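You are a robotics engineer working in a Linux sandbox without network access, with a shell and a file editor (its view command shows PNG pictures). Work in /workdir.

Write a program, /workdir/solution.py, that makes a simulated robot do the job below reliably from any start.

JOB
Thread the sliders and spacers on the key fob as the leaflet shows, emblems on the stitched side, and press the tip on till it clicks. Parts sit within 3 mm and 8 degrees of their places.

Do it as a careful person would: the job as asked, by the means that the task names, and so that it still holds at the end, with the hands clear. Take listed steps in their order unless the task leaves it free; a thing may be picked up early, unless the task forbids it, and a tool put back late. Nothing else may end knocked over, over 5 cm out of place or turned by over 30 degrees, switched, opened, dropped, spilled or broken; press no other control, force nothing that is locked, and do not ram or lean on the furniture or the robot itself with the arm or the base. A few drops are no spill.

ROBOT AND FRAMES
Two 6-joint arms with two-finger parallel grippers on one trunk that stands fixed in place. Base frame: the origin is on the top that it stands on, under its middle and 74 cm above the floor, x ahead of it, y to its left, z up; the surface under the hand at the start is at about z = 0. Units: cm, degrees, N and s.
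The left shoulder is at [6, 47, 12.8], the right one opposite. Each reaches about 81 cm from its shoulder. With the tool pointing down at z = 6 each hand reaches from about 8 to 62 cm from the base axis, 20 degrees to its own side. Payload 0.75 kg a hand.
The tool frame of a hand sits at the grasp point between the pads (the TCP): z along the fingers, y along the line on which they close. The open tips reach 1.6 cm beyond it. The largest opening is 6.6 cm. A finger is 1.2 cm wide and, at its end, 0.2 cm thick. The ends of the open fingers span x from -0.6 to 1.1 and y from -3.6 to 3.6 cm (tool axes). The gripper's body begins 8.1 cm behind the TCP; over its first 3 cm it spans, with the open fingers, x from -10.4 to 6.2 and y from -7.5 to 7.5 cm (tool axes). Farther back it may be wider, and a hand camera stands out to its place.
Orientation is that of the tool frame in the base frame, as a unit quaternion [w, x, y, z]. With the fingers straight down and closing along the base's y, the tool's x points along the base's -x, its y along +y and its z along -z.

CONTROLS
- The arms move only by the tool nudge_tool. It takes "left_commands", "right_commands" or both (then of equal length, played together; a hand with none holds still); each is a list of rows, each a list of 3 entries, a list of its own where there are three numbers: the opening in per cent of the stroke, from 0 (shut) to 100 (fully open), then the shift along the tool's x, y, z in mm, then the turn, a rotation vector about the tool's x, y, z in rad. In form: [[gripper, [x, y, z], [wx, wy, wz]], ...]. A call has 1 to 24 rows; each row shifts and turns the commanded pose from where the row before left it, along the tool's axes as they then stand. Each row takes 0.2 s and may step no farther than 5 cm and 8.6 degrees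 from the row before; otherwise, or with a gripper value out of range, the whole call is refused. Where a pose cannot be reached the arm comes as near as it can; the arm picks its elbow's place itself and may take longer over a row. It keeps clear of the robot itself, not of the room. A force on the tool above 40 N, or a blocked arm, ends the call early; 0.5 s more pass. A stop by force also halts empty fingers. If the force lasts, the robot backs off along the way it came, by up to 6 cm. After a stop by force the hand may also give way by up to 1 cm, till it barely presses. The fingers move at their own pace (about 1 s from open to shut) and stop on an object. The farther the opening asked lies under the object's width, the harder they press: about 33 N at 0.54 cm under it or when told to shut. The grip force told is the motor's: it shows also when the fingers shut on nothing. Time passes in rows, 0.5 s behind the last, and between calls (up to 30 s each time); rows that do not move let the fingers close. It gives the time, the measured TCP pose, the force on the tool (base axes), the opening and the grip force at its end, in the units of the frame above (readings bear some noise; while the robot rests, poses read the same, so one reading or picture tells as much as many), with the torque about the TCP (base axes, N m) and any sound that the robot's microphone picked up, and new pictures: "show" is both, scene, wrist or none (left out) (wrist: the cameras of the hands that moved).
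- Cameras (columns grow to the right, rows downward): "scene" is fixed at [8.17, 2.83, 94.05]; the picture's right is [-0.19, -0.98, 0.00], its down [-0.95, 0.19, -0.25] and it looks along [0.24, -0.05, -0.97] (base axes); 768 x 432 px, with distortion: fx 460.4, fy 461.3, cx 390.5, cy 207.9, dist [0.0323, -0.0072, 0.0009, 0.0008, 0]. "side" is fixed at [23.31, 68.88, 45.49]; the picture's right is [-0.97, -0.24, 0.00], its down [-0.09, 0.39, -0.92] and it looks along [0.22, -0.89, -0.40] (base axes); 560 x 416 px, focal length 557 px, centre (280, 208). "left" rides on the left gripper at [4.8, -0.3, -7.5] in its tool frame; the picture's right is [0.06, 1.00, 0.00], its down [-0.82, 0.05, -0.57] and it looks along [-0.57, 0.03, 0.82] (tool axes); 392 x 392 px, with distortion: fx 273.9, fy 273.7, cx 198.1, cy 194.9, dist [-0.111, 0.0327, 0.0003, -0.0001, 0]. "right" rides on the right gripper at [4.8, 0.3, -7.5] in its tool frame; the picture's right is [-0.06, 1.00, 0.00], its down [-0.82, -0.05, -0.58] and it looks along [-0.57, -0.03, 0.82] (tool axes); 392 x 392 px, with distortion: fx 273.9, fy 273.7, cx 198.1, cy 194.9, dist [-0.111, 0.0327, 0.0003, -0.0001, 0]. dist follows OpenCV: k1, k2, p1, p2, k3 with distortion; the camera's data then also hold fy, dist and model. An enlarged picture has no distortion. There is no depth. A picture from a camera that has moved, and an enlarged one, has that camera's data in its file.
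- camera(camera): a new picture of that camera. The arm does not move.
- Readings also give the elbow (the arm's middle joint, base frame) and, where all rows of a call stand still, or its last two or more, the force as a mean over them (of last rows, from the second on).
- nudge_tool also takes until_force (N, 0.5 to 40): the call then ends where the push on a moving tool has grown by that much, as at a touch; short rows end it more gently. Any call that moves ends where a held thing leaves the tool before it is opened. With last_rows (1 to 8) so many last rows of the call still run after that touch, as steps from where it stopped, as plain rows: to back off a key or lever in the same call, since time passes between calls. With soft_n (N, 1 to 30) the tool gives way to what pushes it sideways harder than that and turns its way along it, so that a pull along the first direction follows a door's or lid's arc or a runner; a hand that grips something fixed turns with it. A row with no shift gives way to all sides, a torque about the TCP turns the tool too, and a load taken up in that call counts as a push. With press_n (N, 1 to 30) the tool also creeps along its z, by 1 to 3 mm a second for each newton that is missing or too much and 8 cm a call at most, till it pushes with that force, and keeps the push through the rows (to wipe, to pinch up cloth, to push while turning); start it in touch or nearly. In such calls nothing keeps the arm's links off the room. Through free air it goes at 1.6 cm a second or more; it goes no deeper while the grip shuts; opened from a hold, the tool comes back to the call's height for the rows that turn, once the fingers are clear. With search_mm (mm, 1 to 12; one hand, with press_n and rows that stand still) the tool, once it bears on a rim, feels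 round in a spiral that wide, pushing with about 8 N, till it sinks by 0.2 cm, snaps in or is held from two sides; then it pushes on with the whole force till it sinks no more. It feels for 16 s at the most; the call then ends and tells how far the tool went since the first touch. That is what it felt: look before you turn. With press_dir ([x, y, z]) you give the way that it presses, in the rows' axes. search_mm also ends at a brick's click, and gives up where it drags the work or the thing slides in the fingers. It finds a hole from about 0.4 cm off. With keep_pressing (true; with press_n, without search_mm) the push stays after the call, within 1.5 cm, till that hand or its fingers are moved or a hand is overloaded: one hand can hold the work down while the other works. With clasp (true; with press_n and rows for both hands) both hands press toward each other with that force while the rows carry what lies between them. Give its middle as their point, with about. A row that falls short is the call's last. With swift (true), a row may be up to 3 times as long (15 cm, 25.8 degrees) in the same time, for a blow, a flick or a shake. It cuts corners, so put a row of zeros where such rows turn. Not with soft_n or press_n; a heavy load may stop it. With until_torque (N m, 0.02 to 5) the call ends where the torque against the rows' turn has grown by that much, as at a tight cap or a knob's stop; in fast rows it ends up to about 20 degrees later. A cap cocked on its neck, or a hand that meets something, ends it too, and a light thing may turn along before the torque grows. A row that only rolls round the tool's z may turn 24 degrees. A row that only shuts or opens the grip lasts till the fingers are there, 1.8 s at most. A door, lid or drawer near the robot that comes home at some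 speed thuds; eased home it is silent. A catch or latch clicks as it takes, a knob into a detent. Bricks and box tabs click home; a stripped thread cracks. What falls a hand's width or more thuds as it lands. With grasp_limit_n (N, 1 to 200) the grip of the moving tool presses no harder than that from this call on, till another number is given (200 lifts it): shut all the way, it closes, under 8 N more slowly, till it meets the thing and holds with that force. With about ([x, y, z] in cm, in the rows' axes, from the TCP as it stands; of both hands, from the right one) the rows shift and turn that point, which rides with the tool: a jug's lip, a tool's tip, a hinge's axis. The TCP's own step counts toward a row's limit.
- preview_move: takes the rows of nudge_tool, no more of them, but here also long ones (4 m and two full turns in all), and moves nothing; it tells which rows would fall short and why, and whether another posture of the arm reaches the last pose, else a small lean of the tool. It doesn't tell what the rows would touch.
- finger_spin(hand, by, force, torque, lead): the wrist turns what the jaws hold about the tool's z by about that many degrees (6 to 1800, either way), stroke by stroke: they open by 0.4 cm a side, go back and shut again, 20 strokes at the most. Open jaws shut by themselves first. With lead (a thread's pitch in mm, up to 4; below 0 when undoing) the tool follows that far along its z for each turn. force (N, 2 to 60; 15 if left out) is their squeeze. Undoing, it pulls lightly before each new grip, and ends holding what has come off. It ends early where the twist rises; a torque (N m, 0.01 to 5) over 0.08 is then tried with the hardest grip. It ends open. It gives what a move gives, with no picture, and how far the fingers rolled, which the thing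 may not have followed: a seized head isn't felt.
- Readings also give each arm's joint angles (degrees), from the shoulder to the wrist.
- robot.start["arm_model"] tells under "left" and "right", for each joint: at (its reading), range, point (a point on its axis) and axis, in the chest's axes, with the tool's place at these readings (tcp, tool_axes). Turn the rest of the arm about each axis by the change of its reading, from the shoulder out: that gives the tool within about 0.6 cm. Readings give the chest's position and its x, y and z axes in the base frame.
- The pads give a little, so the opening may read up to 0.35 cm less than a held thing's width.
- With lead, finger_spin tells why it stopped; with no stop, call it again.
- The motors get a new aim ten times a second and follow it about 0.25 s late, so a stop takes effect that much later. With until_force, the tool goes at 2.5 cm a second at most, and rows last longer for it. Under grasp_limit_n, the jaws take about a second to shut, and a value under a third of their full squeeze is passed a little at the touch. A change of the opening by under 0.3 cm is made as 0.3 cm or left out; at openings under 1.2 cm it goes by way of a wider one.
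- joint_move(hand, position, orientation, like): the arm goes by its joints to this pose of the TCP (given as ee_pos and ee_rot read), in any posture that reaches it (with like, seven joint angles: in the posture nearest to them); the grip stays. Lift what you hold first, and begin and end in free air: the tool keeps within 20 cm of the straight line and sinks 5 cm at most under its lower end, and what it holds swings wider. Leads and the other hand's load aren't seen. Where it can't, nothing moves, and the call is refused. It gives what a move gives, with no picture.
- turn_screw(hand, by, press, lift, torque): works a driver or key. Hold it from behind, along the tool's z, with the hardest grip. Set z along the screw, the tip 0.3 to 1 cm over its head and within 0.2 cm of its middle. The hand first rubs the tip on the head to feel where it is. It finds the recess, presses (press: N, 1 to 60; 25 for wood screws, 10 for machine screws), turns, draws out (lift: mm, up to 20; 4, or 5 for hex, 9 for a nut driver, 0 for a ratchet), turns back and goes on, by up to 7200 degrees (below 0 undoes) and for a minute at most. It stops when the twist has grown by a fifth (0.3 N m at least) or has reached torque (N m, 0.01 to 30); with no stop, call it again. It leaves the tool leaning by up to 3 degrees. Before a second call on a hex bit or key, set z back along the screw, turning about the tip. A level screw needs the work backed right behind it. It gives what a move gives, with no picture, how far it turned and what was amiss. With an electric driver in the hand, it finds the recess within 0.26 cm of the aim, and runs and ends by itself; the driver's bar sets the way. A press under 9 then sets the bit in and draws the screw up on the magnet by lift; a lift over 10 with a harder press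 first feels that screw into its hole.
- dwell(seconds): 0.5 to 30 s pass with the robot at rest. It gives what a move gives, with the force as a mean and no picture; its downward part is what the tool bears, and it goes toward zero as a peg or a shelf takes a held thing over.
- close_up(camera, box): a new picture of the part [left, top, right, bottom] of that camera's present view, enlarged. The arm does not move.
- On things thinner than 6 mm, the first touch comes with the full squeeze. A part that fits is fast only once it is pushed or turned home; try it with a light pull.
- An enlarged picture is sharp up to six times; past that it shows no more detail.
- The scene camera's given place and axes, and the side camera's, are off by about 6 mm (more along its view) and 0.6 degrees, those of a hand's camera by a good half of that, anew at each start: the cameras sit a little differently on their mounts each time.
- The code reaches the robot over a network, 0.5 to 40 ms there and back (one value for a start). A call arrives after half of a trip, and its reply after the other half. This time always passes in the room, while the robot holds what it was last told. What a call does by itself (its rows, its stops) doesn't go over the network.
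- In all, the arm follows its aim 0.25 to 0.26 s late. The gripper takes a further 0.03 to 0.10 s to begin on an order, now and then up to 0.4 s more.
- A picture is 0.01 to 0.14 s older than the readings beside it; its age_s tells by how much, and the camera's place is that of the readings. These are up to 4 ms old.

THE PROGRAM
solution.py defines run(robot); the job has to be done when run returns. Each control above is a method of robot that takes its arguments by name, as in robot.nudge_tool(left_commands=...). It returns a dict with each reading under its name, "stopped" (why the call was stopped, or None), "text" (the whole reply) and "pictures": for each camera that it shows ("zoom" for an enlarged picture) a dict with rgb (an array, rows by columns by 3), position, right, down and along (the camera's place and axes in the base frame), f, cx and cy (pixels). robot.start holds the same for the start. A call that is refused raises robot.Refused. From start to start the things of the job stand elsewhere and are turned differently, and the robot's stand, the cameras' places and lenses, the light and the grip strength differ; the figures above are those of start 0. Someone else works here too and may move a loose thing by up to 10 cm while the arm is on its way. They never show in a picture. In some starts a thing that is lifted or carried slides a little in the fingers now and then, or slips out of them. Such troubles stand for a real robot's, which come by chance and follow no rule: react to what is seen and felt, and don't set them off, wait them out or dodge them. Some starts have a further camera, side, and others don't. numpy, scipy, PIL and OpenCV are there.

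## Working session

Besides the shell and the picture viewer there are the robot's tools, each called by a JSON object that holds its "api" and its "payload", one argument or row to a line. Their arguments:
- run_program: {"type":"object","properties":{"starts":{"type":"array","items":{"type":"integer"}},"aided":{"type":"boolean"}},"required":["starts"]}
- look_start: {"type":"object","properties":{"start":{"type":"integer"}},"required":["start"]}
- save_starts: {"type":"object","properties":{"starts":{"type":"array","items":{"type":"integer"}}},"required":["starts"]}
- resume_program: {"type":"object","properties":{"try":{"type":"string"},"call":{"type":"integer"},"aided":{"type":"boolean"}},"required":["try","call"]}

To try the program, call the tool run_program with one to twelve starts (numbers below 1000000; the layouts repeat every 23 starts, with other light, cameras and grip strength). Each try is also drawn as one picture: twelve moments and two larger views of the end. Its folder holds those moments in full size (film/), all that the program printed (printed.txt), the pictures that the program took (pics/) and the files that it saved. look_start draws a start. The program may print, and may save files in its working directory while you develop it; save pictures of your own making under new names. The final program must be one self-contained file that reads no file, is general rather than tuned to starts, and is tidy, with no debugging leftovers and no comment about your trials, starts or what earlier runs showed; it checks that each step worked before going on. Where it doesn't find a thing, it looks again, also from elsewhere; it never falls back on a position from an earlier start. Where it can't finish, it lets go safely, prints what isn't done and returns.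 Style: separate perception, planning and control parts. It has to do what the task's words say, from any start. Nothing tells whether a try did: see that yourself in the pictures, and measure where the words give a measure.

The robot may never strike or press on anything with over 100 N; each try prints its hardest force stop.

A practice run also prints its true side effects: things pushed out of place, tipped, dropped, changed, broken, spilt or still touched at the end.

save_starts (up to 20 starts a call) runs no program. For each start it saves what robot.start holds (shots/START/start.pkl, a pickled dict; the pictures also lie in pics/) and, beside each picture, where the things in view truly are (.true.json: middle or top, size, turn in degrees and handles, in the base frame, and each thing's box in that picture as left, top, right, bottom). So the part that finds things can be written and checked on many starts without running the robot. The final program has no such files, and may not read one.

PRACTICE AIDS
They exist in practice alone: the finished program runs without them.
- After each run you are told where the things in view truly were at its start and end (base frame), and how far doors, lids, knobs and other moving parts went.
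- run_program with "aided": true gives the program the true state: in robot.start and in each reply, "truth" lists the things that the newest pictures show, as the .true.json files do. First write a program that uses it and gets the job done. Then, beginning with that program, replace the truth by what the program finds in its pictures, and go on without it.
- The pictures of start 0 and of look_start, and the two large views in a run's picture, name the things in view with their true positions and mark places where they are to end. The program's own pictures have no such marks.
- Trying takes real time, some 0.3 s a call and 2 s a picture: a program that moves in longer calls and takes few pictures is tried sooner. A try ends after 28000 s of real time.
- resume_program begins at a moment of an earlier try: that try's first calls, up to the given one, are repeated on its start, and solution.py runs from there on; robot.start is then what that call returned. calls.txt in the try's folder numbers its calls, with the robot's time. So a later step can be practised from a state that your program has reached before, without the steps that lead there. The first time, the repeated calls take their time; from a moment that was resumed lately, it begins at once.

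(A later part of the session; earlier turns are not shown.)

```bash
cd /workdir && ls && wc -l src/* dev/* && cat build.sh && cat src/00_head.py src/10_edges.py src/11_things.py
```

```text
boxfit.py
build.sh
dev
kin.py
pics
runs
shots
solution.py
src
start0
tools.py
v
   139 src/00_head.py
    64 src/10_edges.py
   192 src/11_things.py
    46 src/12_hand.py
   230 src/20_view.py
    63 src/21_survey.py
   297 src/22_parts.py
    66 src/23_tracking.py
   110 src/30_kinematics.py
   345 src/40_planning.py
   228 src/50_control.py
   296 src/60_job.py
    15 dev/arm1.py
    13 dev/arm2.py
    13 dev/arm3.py
     9 dev/arm4.py
    17 dev/arm5.py
    27 dev/arm6.py
    45 dev/base.py
    59 dev/cal1.py
    11 dev/cal2.py
    50 dev/cal3.py
    60 dev/cal4.py
    31 dev/e2.py
    30 dev/e3.py
    16 dev/e4.py
    22 dev/e5.py
    24 dev/e6.py
    23 dev/e7.py
    32 dev/f1.py
    16 dev/f2.py
    16 dev/f3.py
    32 dev/f4.py
   115 dev/fit0.py
    14 dev/g1.py
    27 dev/g2.py
    12 dev/leaf.py
    21 dev/lib.py
    16 dev/m1.py
    14 dev/m2.py
    15 dev/m3.py
    12 dev/m4.py
    26 dev/show.py
    18 dev/t1.py
    38 dev/t2.py
    49 dev/t2b.py
    24 dev/t3.py
    31 dev/t4.py
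    10 dev/t5.py
   104 dev/tail.py
  3183 total
#!/bin/sh
cd /workdir
if [ "$1" = final ]; then cat src/[0-9]*.py > solution.py; else cat src/[0-9]*.py dev/tail.py > solution.py; fi
python3 -c "import ast;ast.parse(open('/workdir/solution.py').read())" && python3 -m pyflakes solution.py 2>/dev/null | head
"""Threads the sliders and spacers on the key fob and presses the tip on.

The left hand holds the fob down by its head while the right hand threads one part after the
other. Parts that lie out of reach or the wrong way up are first laid out on the board. All
poses come from edge models fitted to the pictures, and the same fits calibrate the arms.

Parts of this file: geometry, things, perception, kinematics, planning, control, the job.
Units are cm and radians. A pose is a 4 x 4 matrix.
"""

import itertools
from dataclasses import dataclass, field, replace
from functools import cached_property

import cv2
import numpy as np
from numpy.lib.stride_tricks import sliding_window_view
from scipy.optimize import least_squares, linear_sum_assignment
from scipy.spatial import ConvexHull
from scipy.spatial.transform import Rotation

DEG = np.pi / 180
X, Y, Z = np.eye(3)
LEFT, RIGHT = "left", "right"


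class Trouble(Exception):
    """A step did not work."""


class Stopped(Trouble):
    """A move ended early. The second argument is what the robot said."""


# ======================================================================== geometry

def unit(v):
    return v / np.maximum(np.linalg.norm(v, axis=-1, keepdims=True), 1e-12)


def rotation(vector):
    return cv2.Rodrigues(np.asarray(vector, float))[0]


def rotation_vector(matrix):
    return Rotation.from_matrix(matrix).as_rotvec()


def frame(turn=None, place=(0, 0, 0)):
    pose = np.eye(4)
    if turn is not None:
        pose[:3, :3] = turn
    pose[:3, 3] = place
    return pose


def shift(x=0.0, y=0.0, z=0.0):
    return frame(place=(x, y, z))


def spin(axis, angle):
    return frame(rotation(axis * angle))


def inverse(pose):
    return frame(pose[:3, :3].T, -pose[:3, :3].T @ pose[:3, 3])


def transform(pose, points):
    return np.asarray(points) @ pose[:3, :3].T + pose[:3, 3]


def nudged(pose, twist):
    """The pose shifted by twist[:3] and turned about its origin by twist[3:], in the outer axes."""
    return frame(rotation(twist[3:]) @ pose[:3, :3], pose[:3, 3] + twist[:3])


def twist_between(start, end):
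    return np.r_[end[:3, 3] - start[:3, 3], rotation_vector(end[:3, :3] @ start[:3, :3].T)]


def lever(pivot, point):
    """The matrix that takes a twist about a pivot to the same motion as a twist about a point."""
    matrix = np.eye(6)
    matrix[:3, 3:] = np.cross(np.eye(3), point - pivot).T
    return matrix


def gap(one, other):
    """Distance and angle between two poses."""
    twist = twist_between(one, other)
    return np.linalg.norm(twist[:3]), np.linalg.norm(twist[3:])


def heading(direction):
    return np.arctan2(direction[1], direction[0])


def swing(start, end):
    """The smallest rotation that takes one direction to another."""
    axis = np.cross(start, end)
    return rotation(unit(axis) * np.arctan2(np.linalg.norm(axis), start @ end))


def box_corners(half, centre=(0, 0, 0)):
    return np.array(list(itertools.product((-1, 1), repeat=3))) * half + centre


@dataclass
class Solid:
    """A convex body, given by its corners and the planes of its faces."""
    corners: np.ndarray
    normals: np.ndarray
    offsets: np.ndarray

    @classmethod
    def around(cls, corners):
        planes = np.unique(ConvexHull(corners).equations.round(5), axis=0)
        return cls(np.asarray(corners, float), planes[:, :3], planes[:, 3])

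    def at(self, pose):
        normals = self.normals @ pose[:3, :3].T
        return Solid(transform(pose, self.corners), normals, self.offsets - normals @ pose[:3, 3])

    def grown(self, margin):
        return Solid(self.corners, self.normals, self.offsets - margin)

    def distance(self, points):
        """A lower bound of the distance of points from the body, negative inside it."""
        return (points @ self.normals.T + self.offsets).max(axis=-1)

    def hides(self, points, eye):
        """Whether the lines of sight from the eye to the points pass through the body."""
        start = self.normals @ eye + self.offsets
        approach = (eye - points) @ self.normals.T
        crossing = start / np.where(np.abs(approach) < 1e-9, 1e-9, approach)
        enter = np.where(approach > -1e-9, crossing, 0).max(axis=1)
        leave = np.where(approach > -1e-9, 1, crossing).min(axis=1)
        return np.maximum(enter, 0) < np.minimum(leave, 1)


# ======================================================================== things

@dataclass
class Edges:
    """Points along the edges of a model, with the two faces that meet at each."""
    points: np.ndarray
    tangents: np.ndarray
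    faces: np.ndarray
    bevels: np.ndarray
    weights: np.ndarray
    step: float
    inside: list = ()

    @classmethod
    def along(cls, lines, step, inside=()):
        """Samples lines of the form (start, end, one face, other face, bevel, weight)."""
        rows = []
        for start, end, one, other, bevel, weight in lines:
            length = np.linalg.norm(end - start)
            count = max(1, round(length / step))
            weight = weight * length / (count * step)
            for share in (np.arange(count) + 0.5) / count:
                point = start + share * (end - start)
                rows.append((point, (end - start) / length, (one, other), bevel, weight))
        return cls(*(np.array(column, float) for column in zip(*rows)), step, inside)


def section(x, width, height):
    return np.array([(x, y * width / 2, z * height / 2)
                     for y, z in ((-1, -1), (1, -1), (1, 1), (-1, 1))])


def drawn(corners, face, weight=1.0, bevel=0.0):
    """The lines of a figure that lies in a face."""
    corners = np.asarray(corners, float) - bevel * face
    return [(start, end, face, face, bevel, weight)
            for start, end in zip(corners, np.roll(corners, -1, axis=0))]


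def lofted(sections, bevel=0.0, ends=(True, True)):
    """The lines of a body with these sections along x, as (x, width, height)."""
    inward = np.zeros(len(sections))
    inward[[0, -1]] = bevel * ends[0], -bevel * ends[1]
    rings = [section(x + move, width - 2 * bevel, height - 2 * bevel)
             for (x, width, height), move in zip(sections, inward)]
    sides = [unit(np.cross(np.roll(ring, -1, axis=0) - ring, following - ring))
             for ring, following in zip(rings, rings[1:])]
    faces = [[-X] * 4, *sides, [X] * 4]
    lines = []
    for i, ring in enumerate(rings):
        last = i == len(rings) - 1
        for k in range(4):
            if (i > 0 or ends[0]) and (not last or ends[1]):
                lines.append((ring[k], ring[(k + 1) % 4], faces[i][k], faces[i + 1][k], bevel, 1.0))
            if not last:
                lines.append((ring[k], rings[i + 1][k], sides[i][k], sides[i][k - 1], bevel, 1.0))
    return lines


def star(points, outer, inner):
    angles = np.arange(2 * points) * np.pi / points
    return np.c_[np.cos(angles), np.sin(angles)] * np.tile((outer, inner), points)[:, None]


def rectangle(length, width):
    return section(0, length, width)[:, 1:]


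def moved(lines, pose):
    turn = pose[:3, :3]
    return [(transform(pose, start), transform(pose, end), turn @ one, turn @ other, bevel, weight)
            for start, end, one, other, bevel, weight in lines]


def raised(figure, height):
    return np.c_[figure, np.full(len(figure), height)]


@dataclass(eq=False)
class Shape:
    """A model: its lines, the corners of its body, how closely its edges are sampled, and the
    solids within it that hide some of them."""
    lines: list
    corners: np.ndarray = None
    step: float = 0.06
    inside: list = ()

    @cached_property
    def fine(self):
        return Edges.along(self.lines, self.step, self.inside)

    @cached_property
    def coarse(self):
        return Edges.along(self.lines, 3.5 * self.step, self.inside)

    @cached_property
    def solid(self):
        return Solid.around(self.corners)


WIDTH, HEIGHT = 2.3, 1.1
STRAP_LENGTH, HEAD_LENGTH, HEAD_WIDTH, FOB_LENGTH = 11.5, 2.6, 2.2, 17.8
BOARD_SIZE = np.array([28.0, 60.0, 1.4])
BOARD_TOP = BOARD_SIZE[2]


def mouth(x):
    return drawn(section(x, 1.86, 0.55), np.sign(x) * X, 0.9, 0.05)


def tube(length):
    """Parts have their hole along x, their width along y and their emblem toward z."""
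    body = lofted([(-length / 2, WIDTH, HEIGHT), (length / 2, WIDTH, HEIGHT)], 0.06)
    return Shape(body + mouth(-length / 2) + mouth(length / 2),
                 box_corners((length / 2, WIDTH / 2, HEIGHT / 2)))


def tip_shape():
    """The tip has its mouth toward x."""
    cap = [(-1.045, 1.5, 0.86), (-0.545, WIDTH, HEIGHT), (0.03, WIDTH, HEIGHT)]
    sleeve = [(0.03, WIDTH, HEIGHT), (1.045, WIDTH, HEIGHT)]
    return Shape(lofted(cap) + lofted(sleeve, 0.07, (False, True)) + mouth(1.045),
                 np.vstack([section(*cut) for cut in (*cap[:2], sleeve[1])]))


def leaflet_shape():
    """The leaflet stands on its origin and leans back toward x."""
    page = [(0, -21, 0), (0, 21, 0), (13.5, 21, 26.5), (13.5, -21, 26.5)]
    lines = drawn(page, unit(np.array([-26.5, 0, 13.5])))
    return Shape(lines[:2] + lines[3:], np.array(page + [(19.3, -21, 0), (19.3, 21, 0)]), 0.4)


SLIDER, SPACER, TIP = tube(1.4), tube(0.8), tip_shape()

# The fob has its origin at the end of the strap, x toward the head and the stitches toward z.
STRAP_LINES = lofted([(0, 1.5, 0.26), (0.41, 1.8, 0.5), (STRAP_LENGTH, 1.8, 0.5)], 0, (True, False))
STRAP_LINES += [(np.array([0.95, y, 0.27]), np.array([11.25, y, 0.27]), Z, Z, 0.0, 0.5)
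                for y in (-0.64, -0.56, 0.56, 0.64)]
HEAD_SECTIONS = [(x, HEAD_WIDTH, HEIGHT) for x in (STRAP_LENGTH, STRAP_LENGTH + HEAD_LENGTH)]
RING_LINES = [line for radius in (1.33, 1.57)
              for line in drawn(raised(star(12, radius, radius) + (16.08, 0), 0), Z, 0.3)]
HEAD = Shape(lofted(HEAD_SECTIONS, 0.06), np.vstack([section(*cut) for cut in HEAD_SECTIONS]))
FOB = Shape(STRAP_LINES + HEAD.lines + RING_LINES,
            np.vstack([section(0, WIDTH, HEIGHT), HEAD.corners, section(FOB_LENGTH, 3.3, HEIGHT)]))
BOARD = Shape(lofted([(side * BOARD_SIZE[0] / 2, *BOARD_SIZE[1:]) for side in (-1, 1)]),
              box_corners(BOARD_SIZE / 2), 0.4)
LEAFLET = leaflet_shape()


@dataclass(eq=False)
class Kind:
    """A kind of part. Its hue is in degrees, and None for white and silver."""
    name: str
    shape: Shape
    hue: float = None
    figure: np.ndarray = None

    @cached_property
    def emblem(self):
        return Shape(drawn(raised(self.figure, HEIGHT / 2 + 0.05), Z), step=0.04)

    @cached_property
    def model(self):
        if self.figure is None:
            return self.shape
        return Shape(self.shape.lines + self.emblem.lines, self.shape.corners)

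    @property
    def length(self):
        return np.ptp(self.shape.corners[:, 0])

    def alike(self, pose, wanted):
        """Of the poses in which the body looks as it does in this one, the nearest to another."""
        axes = (0 * X, X) if self.shape is TIP else (0 * X, X, Y, Z)
        return min((pose @ spin(axis, np.pi) for axis in axes), key=lambda p: gap(p, wanted)[1])


BLUE = Kind("blue slider", SLIDER, 220, star(6, 0.59, 0.31))
WHITE = Kind("white slider", SLIDER, None, rectangle(0.42, 1.6))
RED = Kind("red slider", SLIDER, 355, star(4, 0.625, 0.21))
YELLOW = Kind("yellow slider", SLIDER, 48, star(10, 0.41, 0.41))
GREEN = Kind("green slider", SLIDER, 145, star(2, 0.46, 0.825))
BRASS = Kind("brass spacer", SPACER, 44)
SILVER = Kind("silver tip", TIP)
LEAFLET_ORDER = [BLUE, BRASS, WHITE, BRASS, RED, BRASS, YELLOW, BRASS, GREEN, SILVER]


@dataclass(eq=False)
class Part:
    """A part, the evidence that its emblem is toward z, and by how many cm its place is in doubt."""
    kind: Kind
    pose: np.ndarray
    evidence: float = 0.0
    doubt: float = 0.1

    @property
    def place(self):
        return self.pose[:3, 3]

    @property
    def solid(self):
        return self.kind.shape.solid.at(self.pose)

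    def weigh(self, evidence):
        self.evidence += evidence
        if self.evidence < 0:
            self.pose, self.evidence = self.pose @ spin(X, np.pi), -self.evidence


@dataclass
class Bench:
    """What is known of the things on the table."""
    board: np.ndarray = None
    leaflet: np.ndarray = None
    fob: np.ndarray = None
    loose: list = field(default_factory=list)
    threaded: list = field(default_factory=list)

    @property
    def board_solid(self):
        return BOARD.solid.at(self.board)

    def beyond_board(self, points):
        """How far points lie outside of the board, seen from above; negative over it."""
        local = transform(inverse(self.board), points)
        return (np.abs(local[..., :2]) - BOARD_SIZE[:2] / 2).max(axis=-1)

    def nearest_rim(self, point):
        """A pose on the board's nearest top edge, with x pointing off the board and z up."""
        local = transform(inverse(self.board), point)
        axis = np.argmax(np.abs(local[:2]) - BOARD_SIZE[:2] / 2)
        outward = np.eye(3)[axis] * np.sign(local[axis])
        local[axis], local[2] = outward[axis] * BOARD_SIZE[axis] / 2, BOARD_TOP / 2
        return self.board @ frame(rotation(Z * heading(outward)), local)

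    def fob_shape(self):
        """The fob with the parts on it, which have their poses in the fob's frame."""
        lines = STRAP_LINES + HEAD.lines + RING_LINES
        for part in self.threaded:
            lines = lines + moved(part.kind.model.lines, part.pose)
        return Shape(lines, FOB.corners, inside=[part.solid.grown(-0.1) for part in self.threaded])

    def push_up(self, end):
        """Moves the threaded parts toward the head till the strap is bare this far."""
        for part in self.threaded[::-1]:
            part.pose = shift(max(end + part.kind.length / 2, part.place[0]))
            end = part.place[0] + part.kind.length / 2

    def shape(self):
        """The fob and the loose parts as one shape, in the fob's frame."""
        fob = self.fob_shape()
        lines = [line for part in self.loose
                 for line in moved(part.kind.shape.lines, inverse(self.fob) @ part.pose)]
        return Shape(fob.lines + lines, step=0.1, inside=fob.inside)
```

```bash
cd /workdir && cat src/12_hand.py src/20_view.py src/23_tracking.py
```

```text
# The hand, in the tool frame. PAD is the middle of the line on which the finger ends bear, and
# SIGHT is the direction in which the hand's camera sees it.
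STROKE = 6.6
PAD = np.array([0.285, 0.0, 1.6])
SIGHT = unit(PAD - (4.8, 0, -7.5))
DOWN = np.diag([-1.0, 1.0, -1.0])
BODY_BOXES = [((3.2, 7.5, 1.6), (0, 0, -9.3)), ((1.5, 2.0, 1.5), (4.8, 0, -8.6)),
              ((4.1, 2.3, 2.2), (-7, 0, -11.3)), ((3.5, 3.5, 6.0), (0, 0, -16.5))]
BODY_SOLIDS = [Solid.around(box_corners(*box)) for box in BODY_BOXES]
BODY_POINTS = np.vstack([np.array(list(itertools.product((-1, 0, 1), repeat=3))) * half + centre
                         for half, centre in BODY_BOXES])


def finger_points(side, backs):
    """Points on a shut finger, at these distances behind its end."""
    return np.array([(x, side * y, PAD[2] - back) for back in backs
                     for x in np.linspace(-0.22 - 0.33 * back, 0.79 + 0.3 * back, 3)
                     for y in (0.094 * back, 0.16 + 0.45 * back)])


FINGER_BACKS = (0, 0.3, 0.6, 0.9, 1.2, 1.6, 2.0, 2.6, 3.4, 4.5, 6.0)
FINGER_POINTS = np.vstack([finger_points(side, FINGER_BACKS) for side in (-1, 1)])
FINGER_TRAVEL = np.repeat([-Y / 2, Y / 2], len(FINGER_POINTS) // 2, axis=0)
FINGER_SOLIDS = {side: Solid.around(finger_points(side, (0, 6))) for side in (-1, 1)}


def finger_solids(pose, opening):
    return [solid.at(pose @ shift(y=side * opening / 2)) for side, solid in FINGER_SOLIDS.items()]


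def hand_solids(pose, opening):
    return finger_solids(pose, opening) + [solid.at(pose) for solid in BODY_SOLIDS]


def finger_shape(opening):
    """The edges of the fingers that stand out against the table in the hand's own camera."""
    face, lines = unit(X - Z), []
    for side in (-1, 1):
        near, far, outer, far_back, outer_back = np.array([
            (0.79, -0.01, 1.6), (-0.22, -0.01, 1.6), (0.79, 0.14, 1.6),
            (-1.37, 0.32, -1.9), (1.11, 1.275, -0.4)]) * (1, side, 1) + side * opening / 2 * Y
        lines += [(start, end, face, face, 0.0, 1.0) for start, end in
                  ((near, far), (near, outer), (far, far_back), (outer, outer_back))]
    return Shape(lines)


# ======================================================================== perception

class View:
    """A picture without distortion, and the camera that took it."""

    def __init__(self, rgb, pose, focal, centre):
        self.rgb, self.pose, self.focal, self.centre = rgb, pose, focal, np.asarray(centre, float)

    @classmethod
    def of(cls, picture):
        axes = np.array([picture["right"], picture["down"], picture["along"]]).T
        pose = frame(Rotation.from_matrix(axes).as_matrix(), picture["position"])
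        return cls(picture["rgb"], pose, picture["f"], (picture["cx"] - 0.5, picture["cy"] - 0.5))

    @property
    def eye(self):
        return self.pose[:3, 3]

    @property
    def size(self):
        return np.array(self.rgb.shape[1::-1])

    @cached_property
    def tone(self):
        return cv2.GaussianBlur(np.sqrt(self.rgb.astype(np.float32) / 255), (0, 0), 0.7)

    @cached_property
    def grain(self):
        """The usual change of tone over two pixels where there is no edge."""
        change = np.linalg.norm(self.tone[::4, 2::4] - self.tone[::4, :-2:4], axis=2)
        return max(float(np.median(change[change > 0])), 0.003)

    def depth(self, points):
        return (points - self.eye) @ self.pose[:3, 2]

    def scale(self, point):
        """Pixels to the cm at this point."""
        return self.focal / self.depth(point)

    def project(self, points):
        local = (points - self.eye) @ self.pose[:3, :3]
        return local[..., :2] / np.maximum(local[..., 2:], 1e-3) * self.focal + self.centre

    def rays(self, pixels):
        flat = (np.asarray(pixels, float) - self.centre) / self.focal
        return flat @ self.pose[:3, :2].T + self.pose[:3, 2]

    def at_height(self, pixels, height):
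        rays = self.rays(pixels)
        return self.eye + rays * (height - self.eye[2]) / rays[..., 2:]

    def shows(self, pixels, margin=0):
        return np.all((pixels >= margin) & (pixels <= self.size - 1 - margin), axis=-1)

    def around(self, point, radius, scale):
        """The surroundings of a point as a view of their own, with so many pixels to the cm."""
        zoom = scale / self.scale(point)
        half = int(radius * scale)
        corner = self.project(point) - half / zoom
        source = max(int(2 * half / zoom), 1)
        patch = cv2.warpAffine(self.rgb, np.c_[np.eye(2), -corner], (source, source),
                               borderMode=cv2.BORDER_REPLICATE)
        zoom = 2 * half / source
        rgb = cv2.resize(patch, (2 * half, 2 * half), interpolation=cv2.INTER_AREA)
        return View(rgb, self.pose, self.focal * zoom, (self.centre - corner + 0.5) * zoom - 0.5)

    def sample(self, image, pixels):
        pixels = np.asarray(pixels, np.float32)
        return cv2.remap(image, pixels, None, cv2.INTER_LINEAR, borderMode=cv2.BORDER_REPLICATE)


@dataclass
class Outline:
    """The points of a model's edges that a view shows."""
    pixels: np.ndarray
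    normals: np.ndarray
    weights: np.ndarray
    lengths: np.ndarray
    slopes: np.ndarray


def outline(view, edges, pose, covers=(), margin=2):
    """Projects the edges. The slopes tell how a twist of the pose moves each across itself."""
    turn = pose[:3, :3]
    points = transform(pose, edges.points)
    faces = edges.faces @ turn.T
    sight = unit(points - view.eye)
    facing = -np.einsum("nkc,nc->nk", faces, sight)
    rim = facing.min(axis=1) < 0
    across = np.cross(edges.tangents @ turn.T, sight)
    spread = np.linalg.norm(across, axis=1)
    outward = unit(faces.sum(axis=1))
    across = unit(across) * np.where((across * outward).sum(axis=1) < 0, -1, 1)[:, None]
    points = points + edges.bevels[:, None] * np.where(rim[:, None], across, outward)
    pixels = view.project(points)
    shown = (facing.max(axis=1) > 0.12) & view.shows(pixels, margin)
    for cover in (*covers, *(solid.at(pose) for solid in edges.inside)):
        shown[shown] = ~cover.hides(points[shown], view.eye)
    points, across = points[shown], across[shown]
    normals = across @ view.pose[:3, :2]
    gain = view.scale(points) / np.linalg.norm(normals, axis=1)
    blur = np.where(rim, 0, edges.bevels * view.scale(pose[:3, 3]))
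    breadth = np.where(rim, 1, np.clip(facing.min(axis=1) / 0.5, 0.4, 1))
    breadth *= np.where(np.ptp(facing, axis=1) < 1e-6, breadth, 1)
    weights = edges.weights * spread * breadth / (1 + (blur / 2.2) ** 2)
    slopes = np.c_[across, np.cross(points - pose[:3, 3], across)] * gain[:, None]
    return Outline(pixels[shown], unit(normals), weights[shown], weights[shown] * edges.step, slopes)


def edge_profiles(view, line, steps):
    """How fast the tone changes across the outline, at these distances from it."""
    wider = np.r_[steps[0] - 1, steps[0] - 0.5, steps, steps[-1] + 0.5, steps[-1] + 1]
    spots = line.pixels[:, None] + wider[None, :, None] * line.normals[:, None]
    sideways = 1.5 * line.normals[:, None, ::-1] * (1, -1)
    tones = sum(view.sample(view.tone, spots + k * sideways) for k in (-1, 0, 1)) / 3
    return np.linalg.norm(tones[:, 4:] - tones[:, :-4], axis=2)


def find_edges(view, line, reach):
    """For each point of an outline, how far off the best edge lies and how sure it is."""
    steps = np.arange(-np.ceil(reach) - 0.5, np.ceil(reach) + 0.6, 0.5)
    change = edge_profiles(view, line, steps)
    inner = change[:, 1:-1]
    peaks = (inner >= change[:, :-2]) & (inner >= change[:, 2:])
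    merit = peaks * inner / (inner + 0.08) * np.exp(-(steps[1:-1] / reach) ** 2)
    best = merit.argmax(axis=1) + 1
    before, peak, after = (change[np.arange(len(best)), best + k] for k in (-1, 0, 1))
    offsets = steps[best] + 0.25 * (before - after) / np.minimum(before - 2 * peak + after, -1e-6)
    sureness = peak ** 2 / (peak ** 2 + (2 * view.grain + 0.008) ** 2) * (merit.max(axis=1) > 0)
    return offsets, sureness


@dataclass
class Fit:
    """A fitted pose, the length of the model's edges in view, the share of them that is matched,
    and the inverse covariance that they give to a twist of the pose."""
    pose: np.ndarray
    length: float = 0.0
    share: float = 0.0
    information: np.ndarray = None

    @property
    def support(self):
        return self.length * (self.share - 0.4)


def fit(view, edges, pose, doubt, reach, covers=(), prior=None):
    """Draws a model onto the edges of the picture that lie within so many cm of it.

    The doubt holds the standard deviations of the prior pose, as a twist.
    """
    prior = pose if prior is None else prior
    stiffness = np.diag(np.asarray(doubt, float) ** -2)
    widest = max(reach * view.scale(pose[:3, 3]), 2.0)
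    for reach in np.r_[np.geomspace(widest, 1.5, 6), 1.5]:
        line = outline(view, edges, pose, covers)
        if len(line.pixels) < 8:
            return Fit(pose)
        offsets, sureness = find_edges(view, line, reach)
        pull = stiffness @ twist_between(pose, prior)
        twist = np.zeros(6)
        for width in (1.0, 0.5, 0.3):
            errors = (offsets - line.slopes @ twist) / (width * reach)
            weighted = line.slopes.T * line.weights * sureness / (1 + errors ** 2) / (0.5 * reach) ** 2
            twist = np.linalg.solve(weighted @ line.slopes + stiffness, weighted @ offsets + pull)
        pose = nudged(pose, twist)
    return judge(view, edges, pose, covers)


def best_fit(view, edges, poses, doubt, reach, covers=(), prior=None):
    """The best of the fits that begin at these poses."""
    fits = [fit(view, edges, pose, doubt, reach, covers, prior) for pose in poses]
    return max(fits, key=lambda found: found.support)


def jogged(pose, *ways):
    """The pose shifted by all combinations of minus one, zero or one times these vectors."""
    return [pose @ shift(*np.dot(signs, ways))
            for signs in itertools.product((0, -1, 1), repeat=len(ways))]


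def judge(view, edges, pose, covers=()):
    """How well a model at this pose agrees with the picture."""
    line = outline(view, edges, pose, covers)
    if len(line.pixels) < 8:
        return Fit(pose)
    slack = 1.3 + 0.02 * view.scale(pose[:3, 3])
    offsets, sureness = find_edges(view, line, 1.5 * slack)
    matched = sureness * np.exp(-(offsets / slack) ** 4)
    information = (line.slopes.T * line.lengths * matched) @ line.slopes / (0.7 * slack) ** 2
    return Fit(pose, line.lengths.sum(), np.average(matched, weights=line.lengths), information)


def sharp_edges(view):
    """Thin lines, from 0 to 1, where the tone changes abruptly, and the angle across them."""
    slopes = np.array([cv2.Sobel(view.tone, -1, *order) / 4 for order in ((1, 0), (0, 1))])
    xx, yy, xy = ((slopes[i] * slopes[j]).sum(axis=2) for i, j in ((0, 0), (1, 1), (0, 1)))
    strength = np.sqrt(xx + yy)
    angle = np.arctan2(2 * xy, xx - yy) / 2
    across = np.dstack([np.cos(angle), np.sin(angle)])
    grid = np.dstack(np.meshgrid(*map(np.arange, view.size)))
    beside = [view.sample(strength, grid + k * across) for k in (-3, -1, 1, 3)]
    rise = np.maximum(strength - np.minimum(beside[0], beside[3]), 0)
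    return (strength >= np.maximum(beside[1], beside[2])) * rise ** 2 / (rise ** 2 + 0.04 ** 2), angle


class Matcher:
    """Slides outlines over the surroundings of a point to find where they lie on edges."""
    DIRECTIONS = 12

    def __init__(self, view, point, size, reach, scale=18):
        self.view = view.around(point, size + reach + 4 / scale, scale)
        self.reach = int(reach * scale)
        edges, angles = sharp_edges(self.view)
        maps = [2.7 * cv2.GaussianBlur(edges * np.cos(angles - np.float32(angle)) ** 12, (0, 0), 1.1)
                for angle in np.arange(self.DIRECTIONS) * np.pi / self.DIRECTIONS]
        self.windows = sliding_window_view(np.array(maps), (2 * self.reach + 1,) * 2, axis=(1, 2))

    def slide(self, edges, pose, covers=()):
        """The support of the best place for the model at its height, and its pose there."""
        line = outline(self.view, edges, pose, covers, margin=self.reach + 1)
        directions = np.arctan2(line.normals[:, 1], line.normals[:, 0]) / np.pi * self.DIRECTIONS
        columns, rows = np.round(line.pixels).astype(int).T - self.reach
        windows = self.windows[np.round(directions).astype(int) % self.DIRECTIONS, rows, columns]
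        support = np.tensordot(np.float32(line.lengths), windows, 1) - 0.15 * line.lengths.sum()
        best = np.unravel_index(support.argmax(), support.shape)
        pixel = self.view.project(pose[:3, 3]) + np.array(best[::-1]) - self.reach
        return support[best], frame(pose[:3, :3], self.view.at_height(pixel, pose[2, 3]))


RESTING = np.array([0, 0, 0.03, 0.005, 0.005, 0])
LEANING = np.array([0, 0, 0.15, 0.1, 0.1, 0])


def spread_out(pose, *ways):
    """The pose shifted over a grid. Each way is a step and how many cm to go on either side."""
    lines = [np.outer(np.arange(-count, count + 1), step)
             for step, count in ((step, round(far / np.linalg.norm(step))) for step, far in ways)]
    return [pose @ shift(*sum(steps)) for steps in itertools.product(*lines)]


def search(view, shape, starts, doubt, covers=(), reach=0.18):
    """The best fit among those that begin at the most promising of many poses."""
    def promise(pose):
        line = outline(view, shape.coarse, pose, covers)
        if not len(line.pixels):
            return 0.0
        width = max(reach * view.scale(pose[:3, 3]), 2.0)
        offsets, sureness = find_edges(view, line, width)
        return line.lengths @ (sureness * np.exp(-(1.5 * offsets / width) ** 2) - 0.15)

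    return best_fit(view, shape.fine, sorted(starts, key=promise)[-6:], doubt, reach, covers)


def find_fingers(view, opening):
    """Where the fingers are against their nominal place, in a view given in the tool frame."""
    starts = spread_out(np.eye(4), (0.2 * X, 0.8), (0.2 * Y, 0.8), (0.35 * Z, 0.7))
    return search(view, finger_shape(opening), starts, np.repeat([0.6, 0.005], 3))


def find_bench(view, bench, covers):
    """Fits all that lies on the bench as one, in the fob's frame, in a view whose pose is unsure."""
    shape, middle = bench.shape(), shift(FOB_LENGTH / 2)
    matcher = Matcher(view, (bench.fob @ middle)[:3, 3], 16, 4.5, 8)
    tries = [matcher.slide(shape.coarse, bench.fob @ middle @ shift(z=rise) @ spin(Z, turn * DEG)
                           @ inverse(middle), covers)
             for turn in range(-8, 9, 2) for rise in (-2, -1, 0, 1, 2)]
    poses = [pose for _, pose in sorted(tries, key=lambda found: -found[0])[:4]]
    doubt = np.repeat([2, 0.1], 3)
    first = best_fit(view, shape.coarse, poses, doubt, 0.9, covers)
    return best_fit(view, shape.fine, jogged(first.pose, 0.3 * X, 0.3 * Y), doubt, 0.3, covers)


def track(view, shape, pose, doubt, covers, *ways):
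    """Fits a shape that is expected at this pose, but may be off it by these steps and distances."""
    step = min(np.linalg.norm(way) for way, _ in ways)
    found = search(view, shape, spread_out(pose, *ways), doubt, covers, 0.9 * step)
    for _ in range(3):
        hops = [found.pose @ shift(*share * way) for way, _ in ways for share in (-0.7, 0.7)]
        other = best_fit(view, shape.fine, [found.pose, *hops], doubt, 0.5 * step, covers, pose)
        if other.support < found.support + 0.1:
            break
        found = other
    return fit(view, shape.fine, found.pose, doubt, 0.06, covers, pose)


def seated(shape, pose):
    """The nearest pose in which a shape stands flat on the board or the table, unless it leans."""
    if leans(pose):
        return pose
    up = max([*pose[:3, :3].T, *-pose[:3, :3].T], key=lambda axis: axis[2])
    turn = swing(up, Z) @ pose[:3, :3]
    floor = 0.0 if lies_low(shape, pose) else BOARD_TOP
    return frame(turn, (*pose[:2, 3], floor - (shape.corners @ turn[2]).min()))
```

```bash
cd /workdir && cat src/21_survey.py src/22_parts.py
```

```text
FLAT_DOUBT = [1, 1, 0.03, 0.01, 0.01, 0.3]


def work_area(board):
    return transform(board, raised(rectangle(44, 70) + (2, 0), 0))


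def upright(place, yaw):
    return frame(rotation(Z * yaw), place)


def find_large(view, shape, guess, size, reach):
    """Finds a large upright thing that stands within so many cm of a guess."""
    pose = guess
    for scale, reach, turns in ((1, reach, np.arange(-30, 31, 3)), (3, 4, np.arange(-3, 4))):
        matcher = Matcher(view, pose[:3, 3], size, reach, scale)
        tries = [matcher.slide(shape.coarse, pose @ spin(Z, turn * DEG)) for turn in turns]
        pose = max(tries, key=lambda found: found[0])[1]
    return best_fit(view, shape.fine, jogged(pose, 0.6 * X, 0.6 * Y), [2, 2, 1.5, 0.01, 0.01, 0.1], 0.8)


def refit_board(view, board):
    return best_fit(view, BOARD.fine, jogged(board, 0.3 * X, 0.3 * Y, 1.0 * Z),
                    [1, 1, 1, 0.007, 0.007, 0.05], 0.25)


def levelled(view, board):
    """The view and the board moved together so that the board lies flat on the table."""
    flat = upright((*board[:2, 3], BOARD_TOP / 2), heading(board[:3, 0]))
    return View(view.rgb, flat @ inverse(board) @ view.pose, view.focal, view.centre), flat


def tile_boxes(view, area, zoom):
    """Boxes of the view that together cover an area, each to be enlarged by the zoom."""
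    mask = np.zeros(view.rgb.shape[:2], np.uint8)
    cv2.fillConvexPoly(mask, np.int32(view.project(area)), 1)
    size = np.int32(view.size / zoom)
    boxes = []
    while mask.any():
        top = min(np.flatnonzero(mask.any(axis=1))[0] - 2, view.size[1] - size[1]).clip(0)
        used = np.flatnonzero(mask[top:top + size[1]].any(axis=0))
        for left in range(used[0] - 2, used[-1] + 1, size[0] - 4):
            left = np.clip(left, 0, view.size[0] - size[0])
            boxes.append([int(side) for side in (left, top, left + size[0], top + size[1])])
        mask[:top + size[1] - 2 * (top + size[1] < view.size[1])] = 0
    return boxes


def stitched(overview, tiles):
    """One sharp view from the enlarged parts of an overview."""
    zoom = tiles[0].focal / overview.focal
    corners = np.vstack([overview.project(tile.eye + tile.rays([(0, 0), tile.size]))
                         for tile in tiles])
    low, high = corners.min(axis=0), corners.max(axis=0)
    rgb = np.zeros((*np.int32((high - low) * zoom)[::-1], 3), np.uint8)
    whole = View(rgb, overview.pose, tiles[0].focal, (overview.centre - low) * zoom)
    for piece in (overview, *tiles):
        ratio = whole.focal / piece.focal
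        warp = np.c_[np.eye(2) * ratio, whole.centre - ratio * piece.centre]
        cv2.warpAffine(piece.rgb, warp, rgb.shape[1::-1], rgb, cv2.INTER_CUBIC, cv2.BORDER_TRANSPARENT)
    return whole


LEAST_MERIT = 1.5


def silhouette(view, points, margin=0.0):
    """A mask of what a body with these corners covers in the view, grown by so many cm."""
    mask = np.zeros(view.rgb.shape[:2], np.uint8)
    hull = cv2.convexHull(np.int32(np.clip(view.project(points), -1e4, 1e4)))
    cv2.fillConvexPoly(mask, hull, 1)
    width = int(2 * abs(margin) * view.scale(points.mean(axis=0)))
    if width:
        cv2.polylines(mask, [hull], True, int(margin > 0), width)
    return mask > 0


def board_colour(view, bench):
    """The colour in which this camera shows the grey of the board."""
    grid = np.array(list(itertools.product(np.linspace(-0.45, 0.45, 30), repeat=2)))
    pixels = view.project(transform(bench.board, raised(grid * BOARD_SIZE[:2], BOARD_TOP / 2)))
    pixels = np.int32(pixels[view.shows(pixels)])
    colours = view.rgb[pixels[:, 1], pixels[:, 0]] + 1.0
    if len(colours) < 20:
        return np.ones(3)
    colours = colours[colours.sum(axis=1) >= np.median(colours.sum(axis=1))]
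    return np.median(colours / colours.mean(axis=1, keepdims=True), axis=0)


def body_colour(view, solid, covers, grey):
    """Hue and saturation of the most colourful part of a body, which glare has spared."""
    centre = solid.corners.mean(axis=0)
    near = view.around(centre, 2.0, 28)
    rows, columns = np.nonzero(silhouette(near, solid.corners, -0.06))
    spots = near.eye + near.rays(np.c_[columns, rows]) * (near.depth(centre) - 0.5)
    shown = np.ones(len(spots), bool)
    for cover in covers:
        shown &= ~cover.hides(spots, near.eye)
    if shown.sum() < 10:
        return 0.0, 0.0
    colours = near.rgb[rows[shown], columns[shown]].astype(np.float32)
    burnt = np.clip((colours.min(axis=1, keepdims=True) - 215) / 25, 0, 1)
    colours = colours / (grey + burnt * (1 - grey))
    vividness = np.ptp(colours, axis=1) / (colours.max(axis=1) + 60)
    colour = colours[vividness >= np.quantile(vividness, 0.9)].mean(axis=0)
    hue, saturation, _ = cv2.cvtColor(np.float32([[colour / 255]]), cv2.COLOR_RGB2HSV)[0, 0]
    return float(hue), float(saturation)


def colour_misfit(kind, colour):
    """From 0, for the colour of this kind, to 1."""
    hue, saturation = colour
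    if kind.hue is None:
        return np.clip((saturation - 0.13) / 0.3, 0, 1)
    off = abs((hue - kind.hue + 180) % 360 - 180)
    return np.clip(max((off - 14 - 2 / (saturation + 0.05)) / 20, (0.3 - saturation) / 0.45), 0, 1)


def standing_turns(shape):
    """For each face that a shape may stand on, the turns that look different."""
    half, full = np.arange(0, 180, 10) * DEG, np.arange(0, 360, 10) * DEG
    rests = [(np.eye(3), full if shape is TIP else half),
             (rotation(X * 90 * DEG), full if shape is TIP else half),
             (rotation(Y * 90 * DEG), half)]
    if shape is TIP:
        rests.append((rotation(Y * -90 * DEG), half))
    return [[rotation(Z * yaw) @ rest for yaw in yaws] for rest, yaws in rests]


def leaning_turns(shape, rim):
    """For each axis that may lie along the board's edge, the turns of a shape that leans on it."""
    quarters = range(0, 360 if shape is TIP else 180, 90)
    return [[rim[:3, :3] @ rotation(Y * (quarter + tilt) * DEG) @ rotation(Z * yaw * DEG)
             for tilt in range(15, 90, 12)]
            for quarter in quarters for yaw in (0, 90)]


def resting_poses(view, bench, shape, pixel, slack):
    """Groups of the poses in which a shape that is seen about this pixel may be at rest."""
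    spot = view.at_height(pixel, 0.7)
    beyond = bench.beyond_board(spot)
    groups = []
    if bench.beyond_board(view.at_height(pixel, BOARD_TOP + 0.6)) < slack + 0.7:
        groups += [(turns, BOARD_TOP) for turns in standing_turns(shape)]
    if beyond > -slack:
        groups += [(turns, 0.0) for turns in standing_turns(shape)]
    if -slack < beyond < slack + 1.5:
        groups += [(turns, 0.0) for turns in leaning_turns(shape, bench.nearest_rim(spot))]
    return [[frame(turn, view.at_height(pixel, floor - (shape.corners @ turn[2]).min()))
             for turn in turns] for turns, floor in groups]


def leans(pose):
    return np.abs(pose[2, :3]).max() < np.cos(11 * DEG)


def lies_low(shape, pose):
    """Whether a part stands on the table, not on the board."""
    return transform(pose, shape.corners)[:, 2].min() < BOARD_TOP / 2


def unrest(bench, shape, pose):
    """By how many cm a pose is at odds with what should hold the part up."""
    if not lies_low(shape, pose):
        return max(bench.beyond_board(pose[:3, 3]), 0) + 0.6 * leans(pose)
    clearance = bench.board_solid.distance(transform(pose, shape.coarse.points)).min()
    return abs(clearance) + 0.25 if leans(pose) else max(-clearance, 0)


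def with_board(covers, bench, shape, pose):
    return [*covers, bench.board_solid] if lies_low(shape, pose) else covers


class Patch:
    """The surroundings of a spot in a view, with the edges there that are still unexplained."""
    SCALE = 28

    def __init__(self, view, bench, spot, radius, covers):
        self.view = view.around(spot, radius, self.SCALE)
        self.edges, _ = sharp_edges(self.view)
        self.edges[self.trace(BOARD.coarse, bench.board, (), 0.08)] *= 0.5
        for cover in covers:
            self.edges[silhouette(self.view, cover.corners, 0.06)] = 0

    def trace(self, edges, pose, covers, width):
        """A mask of what lies within so many cm of a model's visible edges."""
        line = outline(self.view, edges, pose, covers, margin=-50)
        along = line.normals[:, ::-1] * (1, -1) * edges.step * self.SCALE / 2
        strokes = np.int32(np.stack([line.pixels - along, line.pixels + along], axis=1) * 16)
        mask = np.zeros(self.edges.shape, np.uint8)
        cv2.polylines(mask, list(strokes), False, 1, round(2 * width * self.SCALE) - 1, shift=4)
        return mask > 0

    def merit(self, shape, pose, covers):
        """The length of the edges that a model explains, less a share of those that it lacks."""
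        explained = self.edges[self.trace(shape.fine, pose, covers, 0.08)].sum() / self.SCALE
        found = judge(self.view, shape.fine, pose, covers)
        return explained - 1.0 * found.length * (1 - found.share)


def emblem_share(view, kind, pose, covers):
    """How much of the emblem's outline is matched, or None if its face is not in sight."""
    found = judge(view, kind.emblem.fine, pose, covers)
    facing = unit(view.eye - pose[:3, 3]) @ pose[:3, 2]
    whole = kind.emblem.fine.weights.sum() * kind.emblem.fine.step
    return found.share if facing > 0.25 and found.length > 0.3 * whole else None


def emblem_evidence(view, kind, pose, covers):
    """Positive where the view speaks for the emblem being toward z, negative for the other side."""
    if kind.figure is not None:
        for sign, side in ((1, pose), (-1, pose @ spin(X, np.pi))):
            share = emblem_share(view, kind, side, covers)
            if share is not None:
                return sign * (share - 0.4)
    return 0.0


@dataclass
class Sighting:
    """A reading of something seen as a part of some kind."""
    part: Part
    merit: float
    share: float


def rate(patch, bench, kind, found, covers, colour, slack):
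    """Rates a fitted pose as one of this kind, with the emblem on the side that suits best."""
    covers = with_board(covers, bench, kind.shape, found.pose)
    part = Part(kind, found.pose)
    if kind.figure is not None:
        for pose in (found.pose, found.pose @ spin(X, np.pi)):
            if (emblem_share(patch.view, kind, pose, covers) or 0) > 0.7:
                part = Part(kind, pose, evidence=0.3)
    merit = patch.merit(kind.model if part.evidence else kind.shape, part.pose, covers)
    merit -= 1.0 * (abs(part.pose[2, 2]) < 0.9) * (1 + (not lies_low(kind.shape, part.pose)))
    merit -= 8 * max(unrest(bench, kind.shape, part.pose) - slack, 0)
    return Sighting(part, merit - 8 * colour_misfit(kind, colour), found.share)


def agrees(kind, pose, expected):
    distance, angle = gap(kind.alike(pose, expected), expected)
    return distance < 1.5 and angle < 20 * DEG


def silhouette_gap(view, solid, point):
    """About how many cm beside the line of sight to a point a body lies."""
    hull = cv2.convexHull(np.float32(view.project(solid.corners)))
    return -cv2.pointPolygonTest(hull, tuple(view.project(point)), True) / view.scale(point)


def sight(view, bench, spot, reach, kinds, covers, doubt, grey, expected=None):
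    """For each kind, the best reading of what is seen within so many cm of a spot."""
    covers = [cover for cover in covers if silhouette_gap(view, cover, spot) < reach + 2]
    matcher = Matcher(view, spot, 2.0, reach)
    patch = Patch(view, bench, spot, reach + 2.0, covers)
    slack = 0.15 + doubt[2]
    readings = {kind: [] for kind in kinds}
    for shape in dict.fromkeys(kind.shape for kind in kinds):
        groups = resting_poses(view, bench, shape, view.project(spot), reach)
        for poses in groups + ([] if expected is None else [[expected]]):
            hiding = with_board(covers, bench, shape, poses[0])
            tries = sorted((matcher.slide(shape.coarse, pose, hiding) for pose in poses),
                           key=lambda found: -found[0])
            for _, pose in tries[:2]:
                if unrest(bench, shape, pose) > slack + 0.4:
                    continue
                spread = np.maximum(doubt, [0, 0, 0.1, 0.1, 0.1, 0]) if leans(pose) else doubt
                found = fit(patch.view, shape.fine, pose, spread, 0.15, hiding)
                colour = body_colour(patch.view, shape.solid.at(found.pose), hiding, grey)
                for kind in readings:
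                    if kind.shape is shape and colour_misfit(kind, colour) < 1:
                        readings[kind].append(rate(patch, bench, kind, found, covers, colour, slack))

    def appeal(seen):
        usual = expected is not None and agrees(seen.part.kind, seen.part.pose, expected)
        return seen.merit + 1.5 * usual

    return {kind: max(found, key=appeal) for kind, found in readings.items() if found}


def cornerness(view, mask, scale):
    """High where, within the mask, edges run in more than one direction."""
    slopes = np.array([cv2.Sobel(view.tone, -1, *order) / 8 for order in ((1, 0), (0, 1))])
    strength = (slopes ** 2).sum(axis=(0, 3))
    weight = mask * strength / (strength + 0.03 ** 2) ** 2
    xx, yy, xy = (cv2.GaussianBlur(weight * (slopes[i] * slopes[j]).sum(axis=2), (0, 0), 0.8 * scale)
                  for i, j in ((0, 0), (1, 1), (0, 1)))
    return (xx + yy - np.sqrt((xx - yy) ** 2 + 4 * xy ** 2)) / 2


def find_parts(view, bench, area, kinds, covers, doubt, grey):
    """Finds parts of these kinds, each at most once, in an area and away from the covers."""
    scale = 10
    centre = area.mean(axis=0)
    small = view.around(centre, np.linalg.norm(area - centre, axis=1).max(), scale)
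    shown = view.at_height(rectangle(*view.size - 8) + view.size / 2, centre[2])
    mask = silhouette(small, area) & silhouette(small, shown)
    for cover in covers:
        mask &= ~silhouette(small, cover.corners, 0.4)
    covers, spots = list(covers), []
    for _ in range(len(kinds) + 10):
        corners = cornerness(small, mask, scale)
        peak = np.unravel_index(corners.argmax(), corners.shape)
        if corners[peak] < 0.02:
            break
        spot = small.at_height(peak[::-1], 1.5)
        readings = sight(view, bench, spot, 1.7, LEAFLET_ORDER, covers, doubt, grey)
        best = max(readings.values(), key=lambda seen: seen.merit, default=None)
        if best and best.merit > LEAST_MERIT:
            spots.append(readings)
            covers.append(best.part.solid)
            mask &= ~silhouette(small, covers[-1].corners, 0.4)
        else:
            mask &= ~silhouette(small, box_corners(0.9, spot))
    merits = [[readings[kind].merit if kind in readings else 0.0 for readings in spots]
              + [LEAST_MERIT] * len(kinds) for kind in kinds]
    return [spots[column][kinds[row]].part
            for row, column in zip(*linear_sum_assignment(merits, maximize=True))
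            if column < len(spots)]


def strap_guesses(view, bench):
    """Where the fob may lie, by the largest streaks of brown, as poses of the strap's middle."""
    small = view.around(bench.board[:3, 3], 42, 8)
    colours = np.float32(small.rgb / board_colour(view, bench) / 255)
    hue, saturation, _ = cv2.split(cv2.cvtColor(colours, cv2.COLOR_RGB2HSV))
    mask = (np.abs((hue - 12 + 180) % 360 - 180) < 45) & (saturation > 0.12)
    mask &= ~silhouette(small, LEAFLET.solid.at(bench.leaflet).corners, 1.0)
    mask &= silhouette(small, bench.board_solid.corners, 6.0)
    mask = cv2.morphologyEx(np.uint8(mask), cv2.MORPH_CLOSE, np.ones((3, 3), np.uint8))
    _, labels, stats, _ = cv2.connectedComponentsWithStats(mask)
    guesses = []
    for label in 1 + np.argsort(-stats[1:, cv2.CC_STAT_AREA])[:2]:
        spots = small.at_height(np.argwhere(labels == label)[:, ::-1], BOARD_TOP + HEIGHT / 2)
        centre = spots.mean(axis=0)
        yaw = heading(np.linalg.svd(spots - centre, full_matrices=False)[2][0])
        guesses += [upright(centre, yaw), upright(centre, yaw + np.pi)]
    return guesses


def find_fob(view, bench):
    """Finds the fob, with what has been threaded on it, lying on the board."""
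    shape = bench.fob_shape()
    middle = shift(STRAP_LENGTH / 2)
    searches = [(guess, 6, 4) for guess in strap_guesses(view, bench)]
    if bench.fob is not None:
        searches.append((upright((*(bench.fob @ middle)[:2, 3], BOARD_TOP + HEIGHT / 2),
                                 heading(bench.fob[:3, 0])), 45, 11))
    fits = [Fit(None)]
    for guess, turn, reach in searches:
        matcher = Matcher(view, guess[:3, 3], 13, reach, 8)
        tries = [matcher.slide(shape.coarse, guess @ spin(Z, angle * DEG) @ inverse(middle))
                 for angle in np.arange(-turn, turn + 1, 1.5)]
        pose = max(tries, key=lambda found: found[0])[1]
        fits.append(best_fit(view, shape.fine, jogged(pose, 0.3 * X, 0.25 * Y),
                             [1, 1, 0.03, 0.005, 0.005, 0.1], 0.2))
    return max(fits, key=lambda found: found.support)
```

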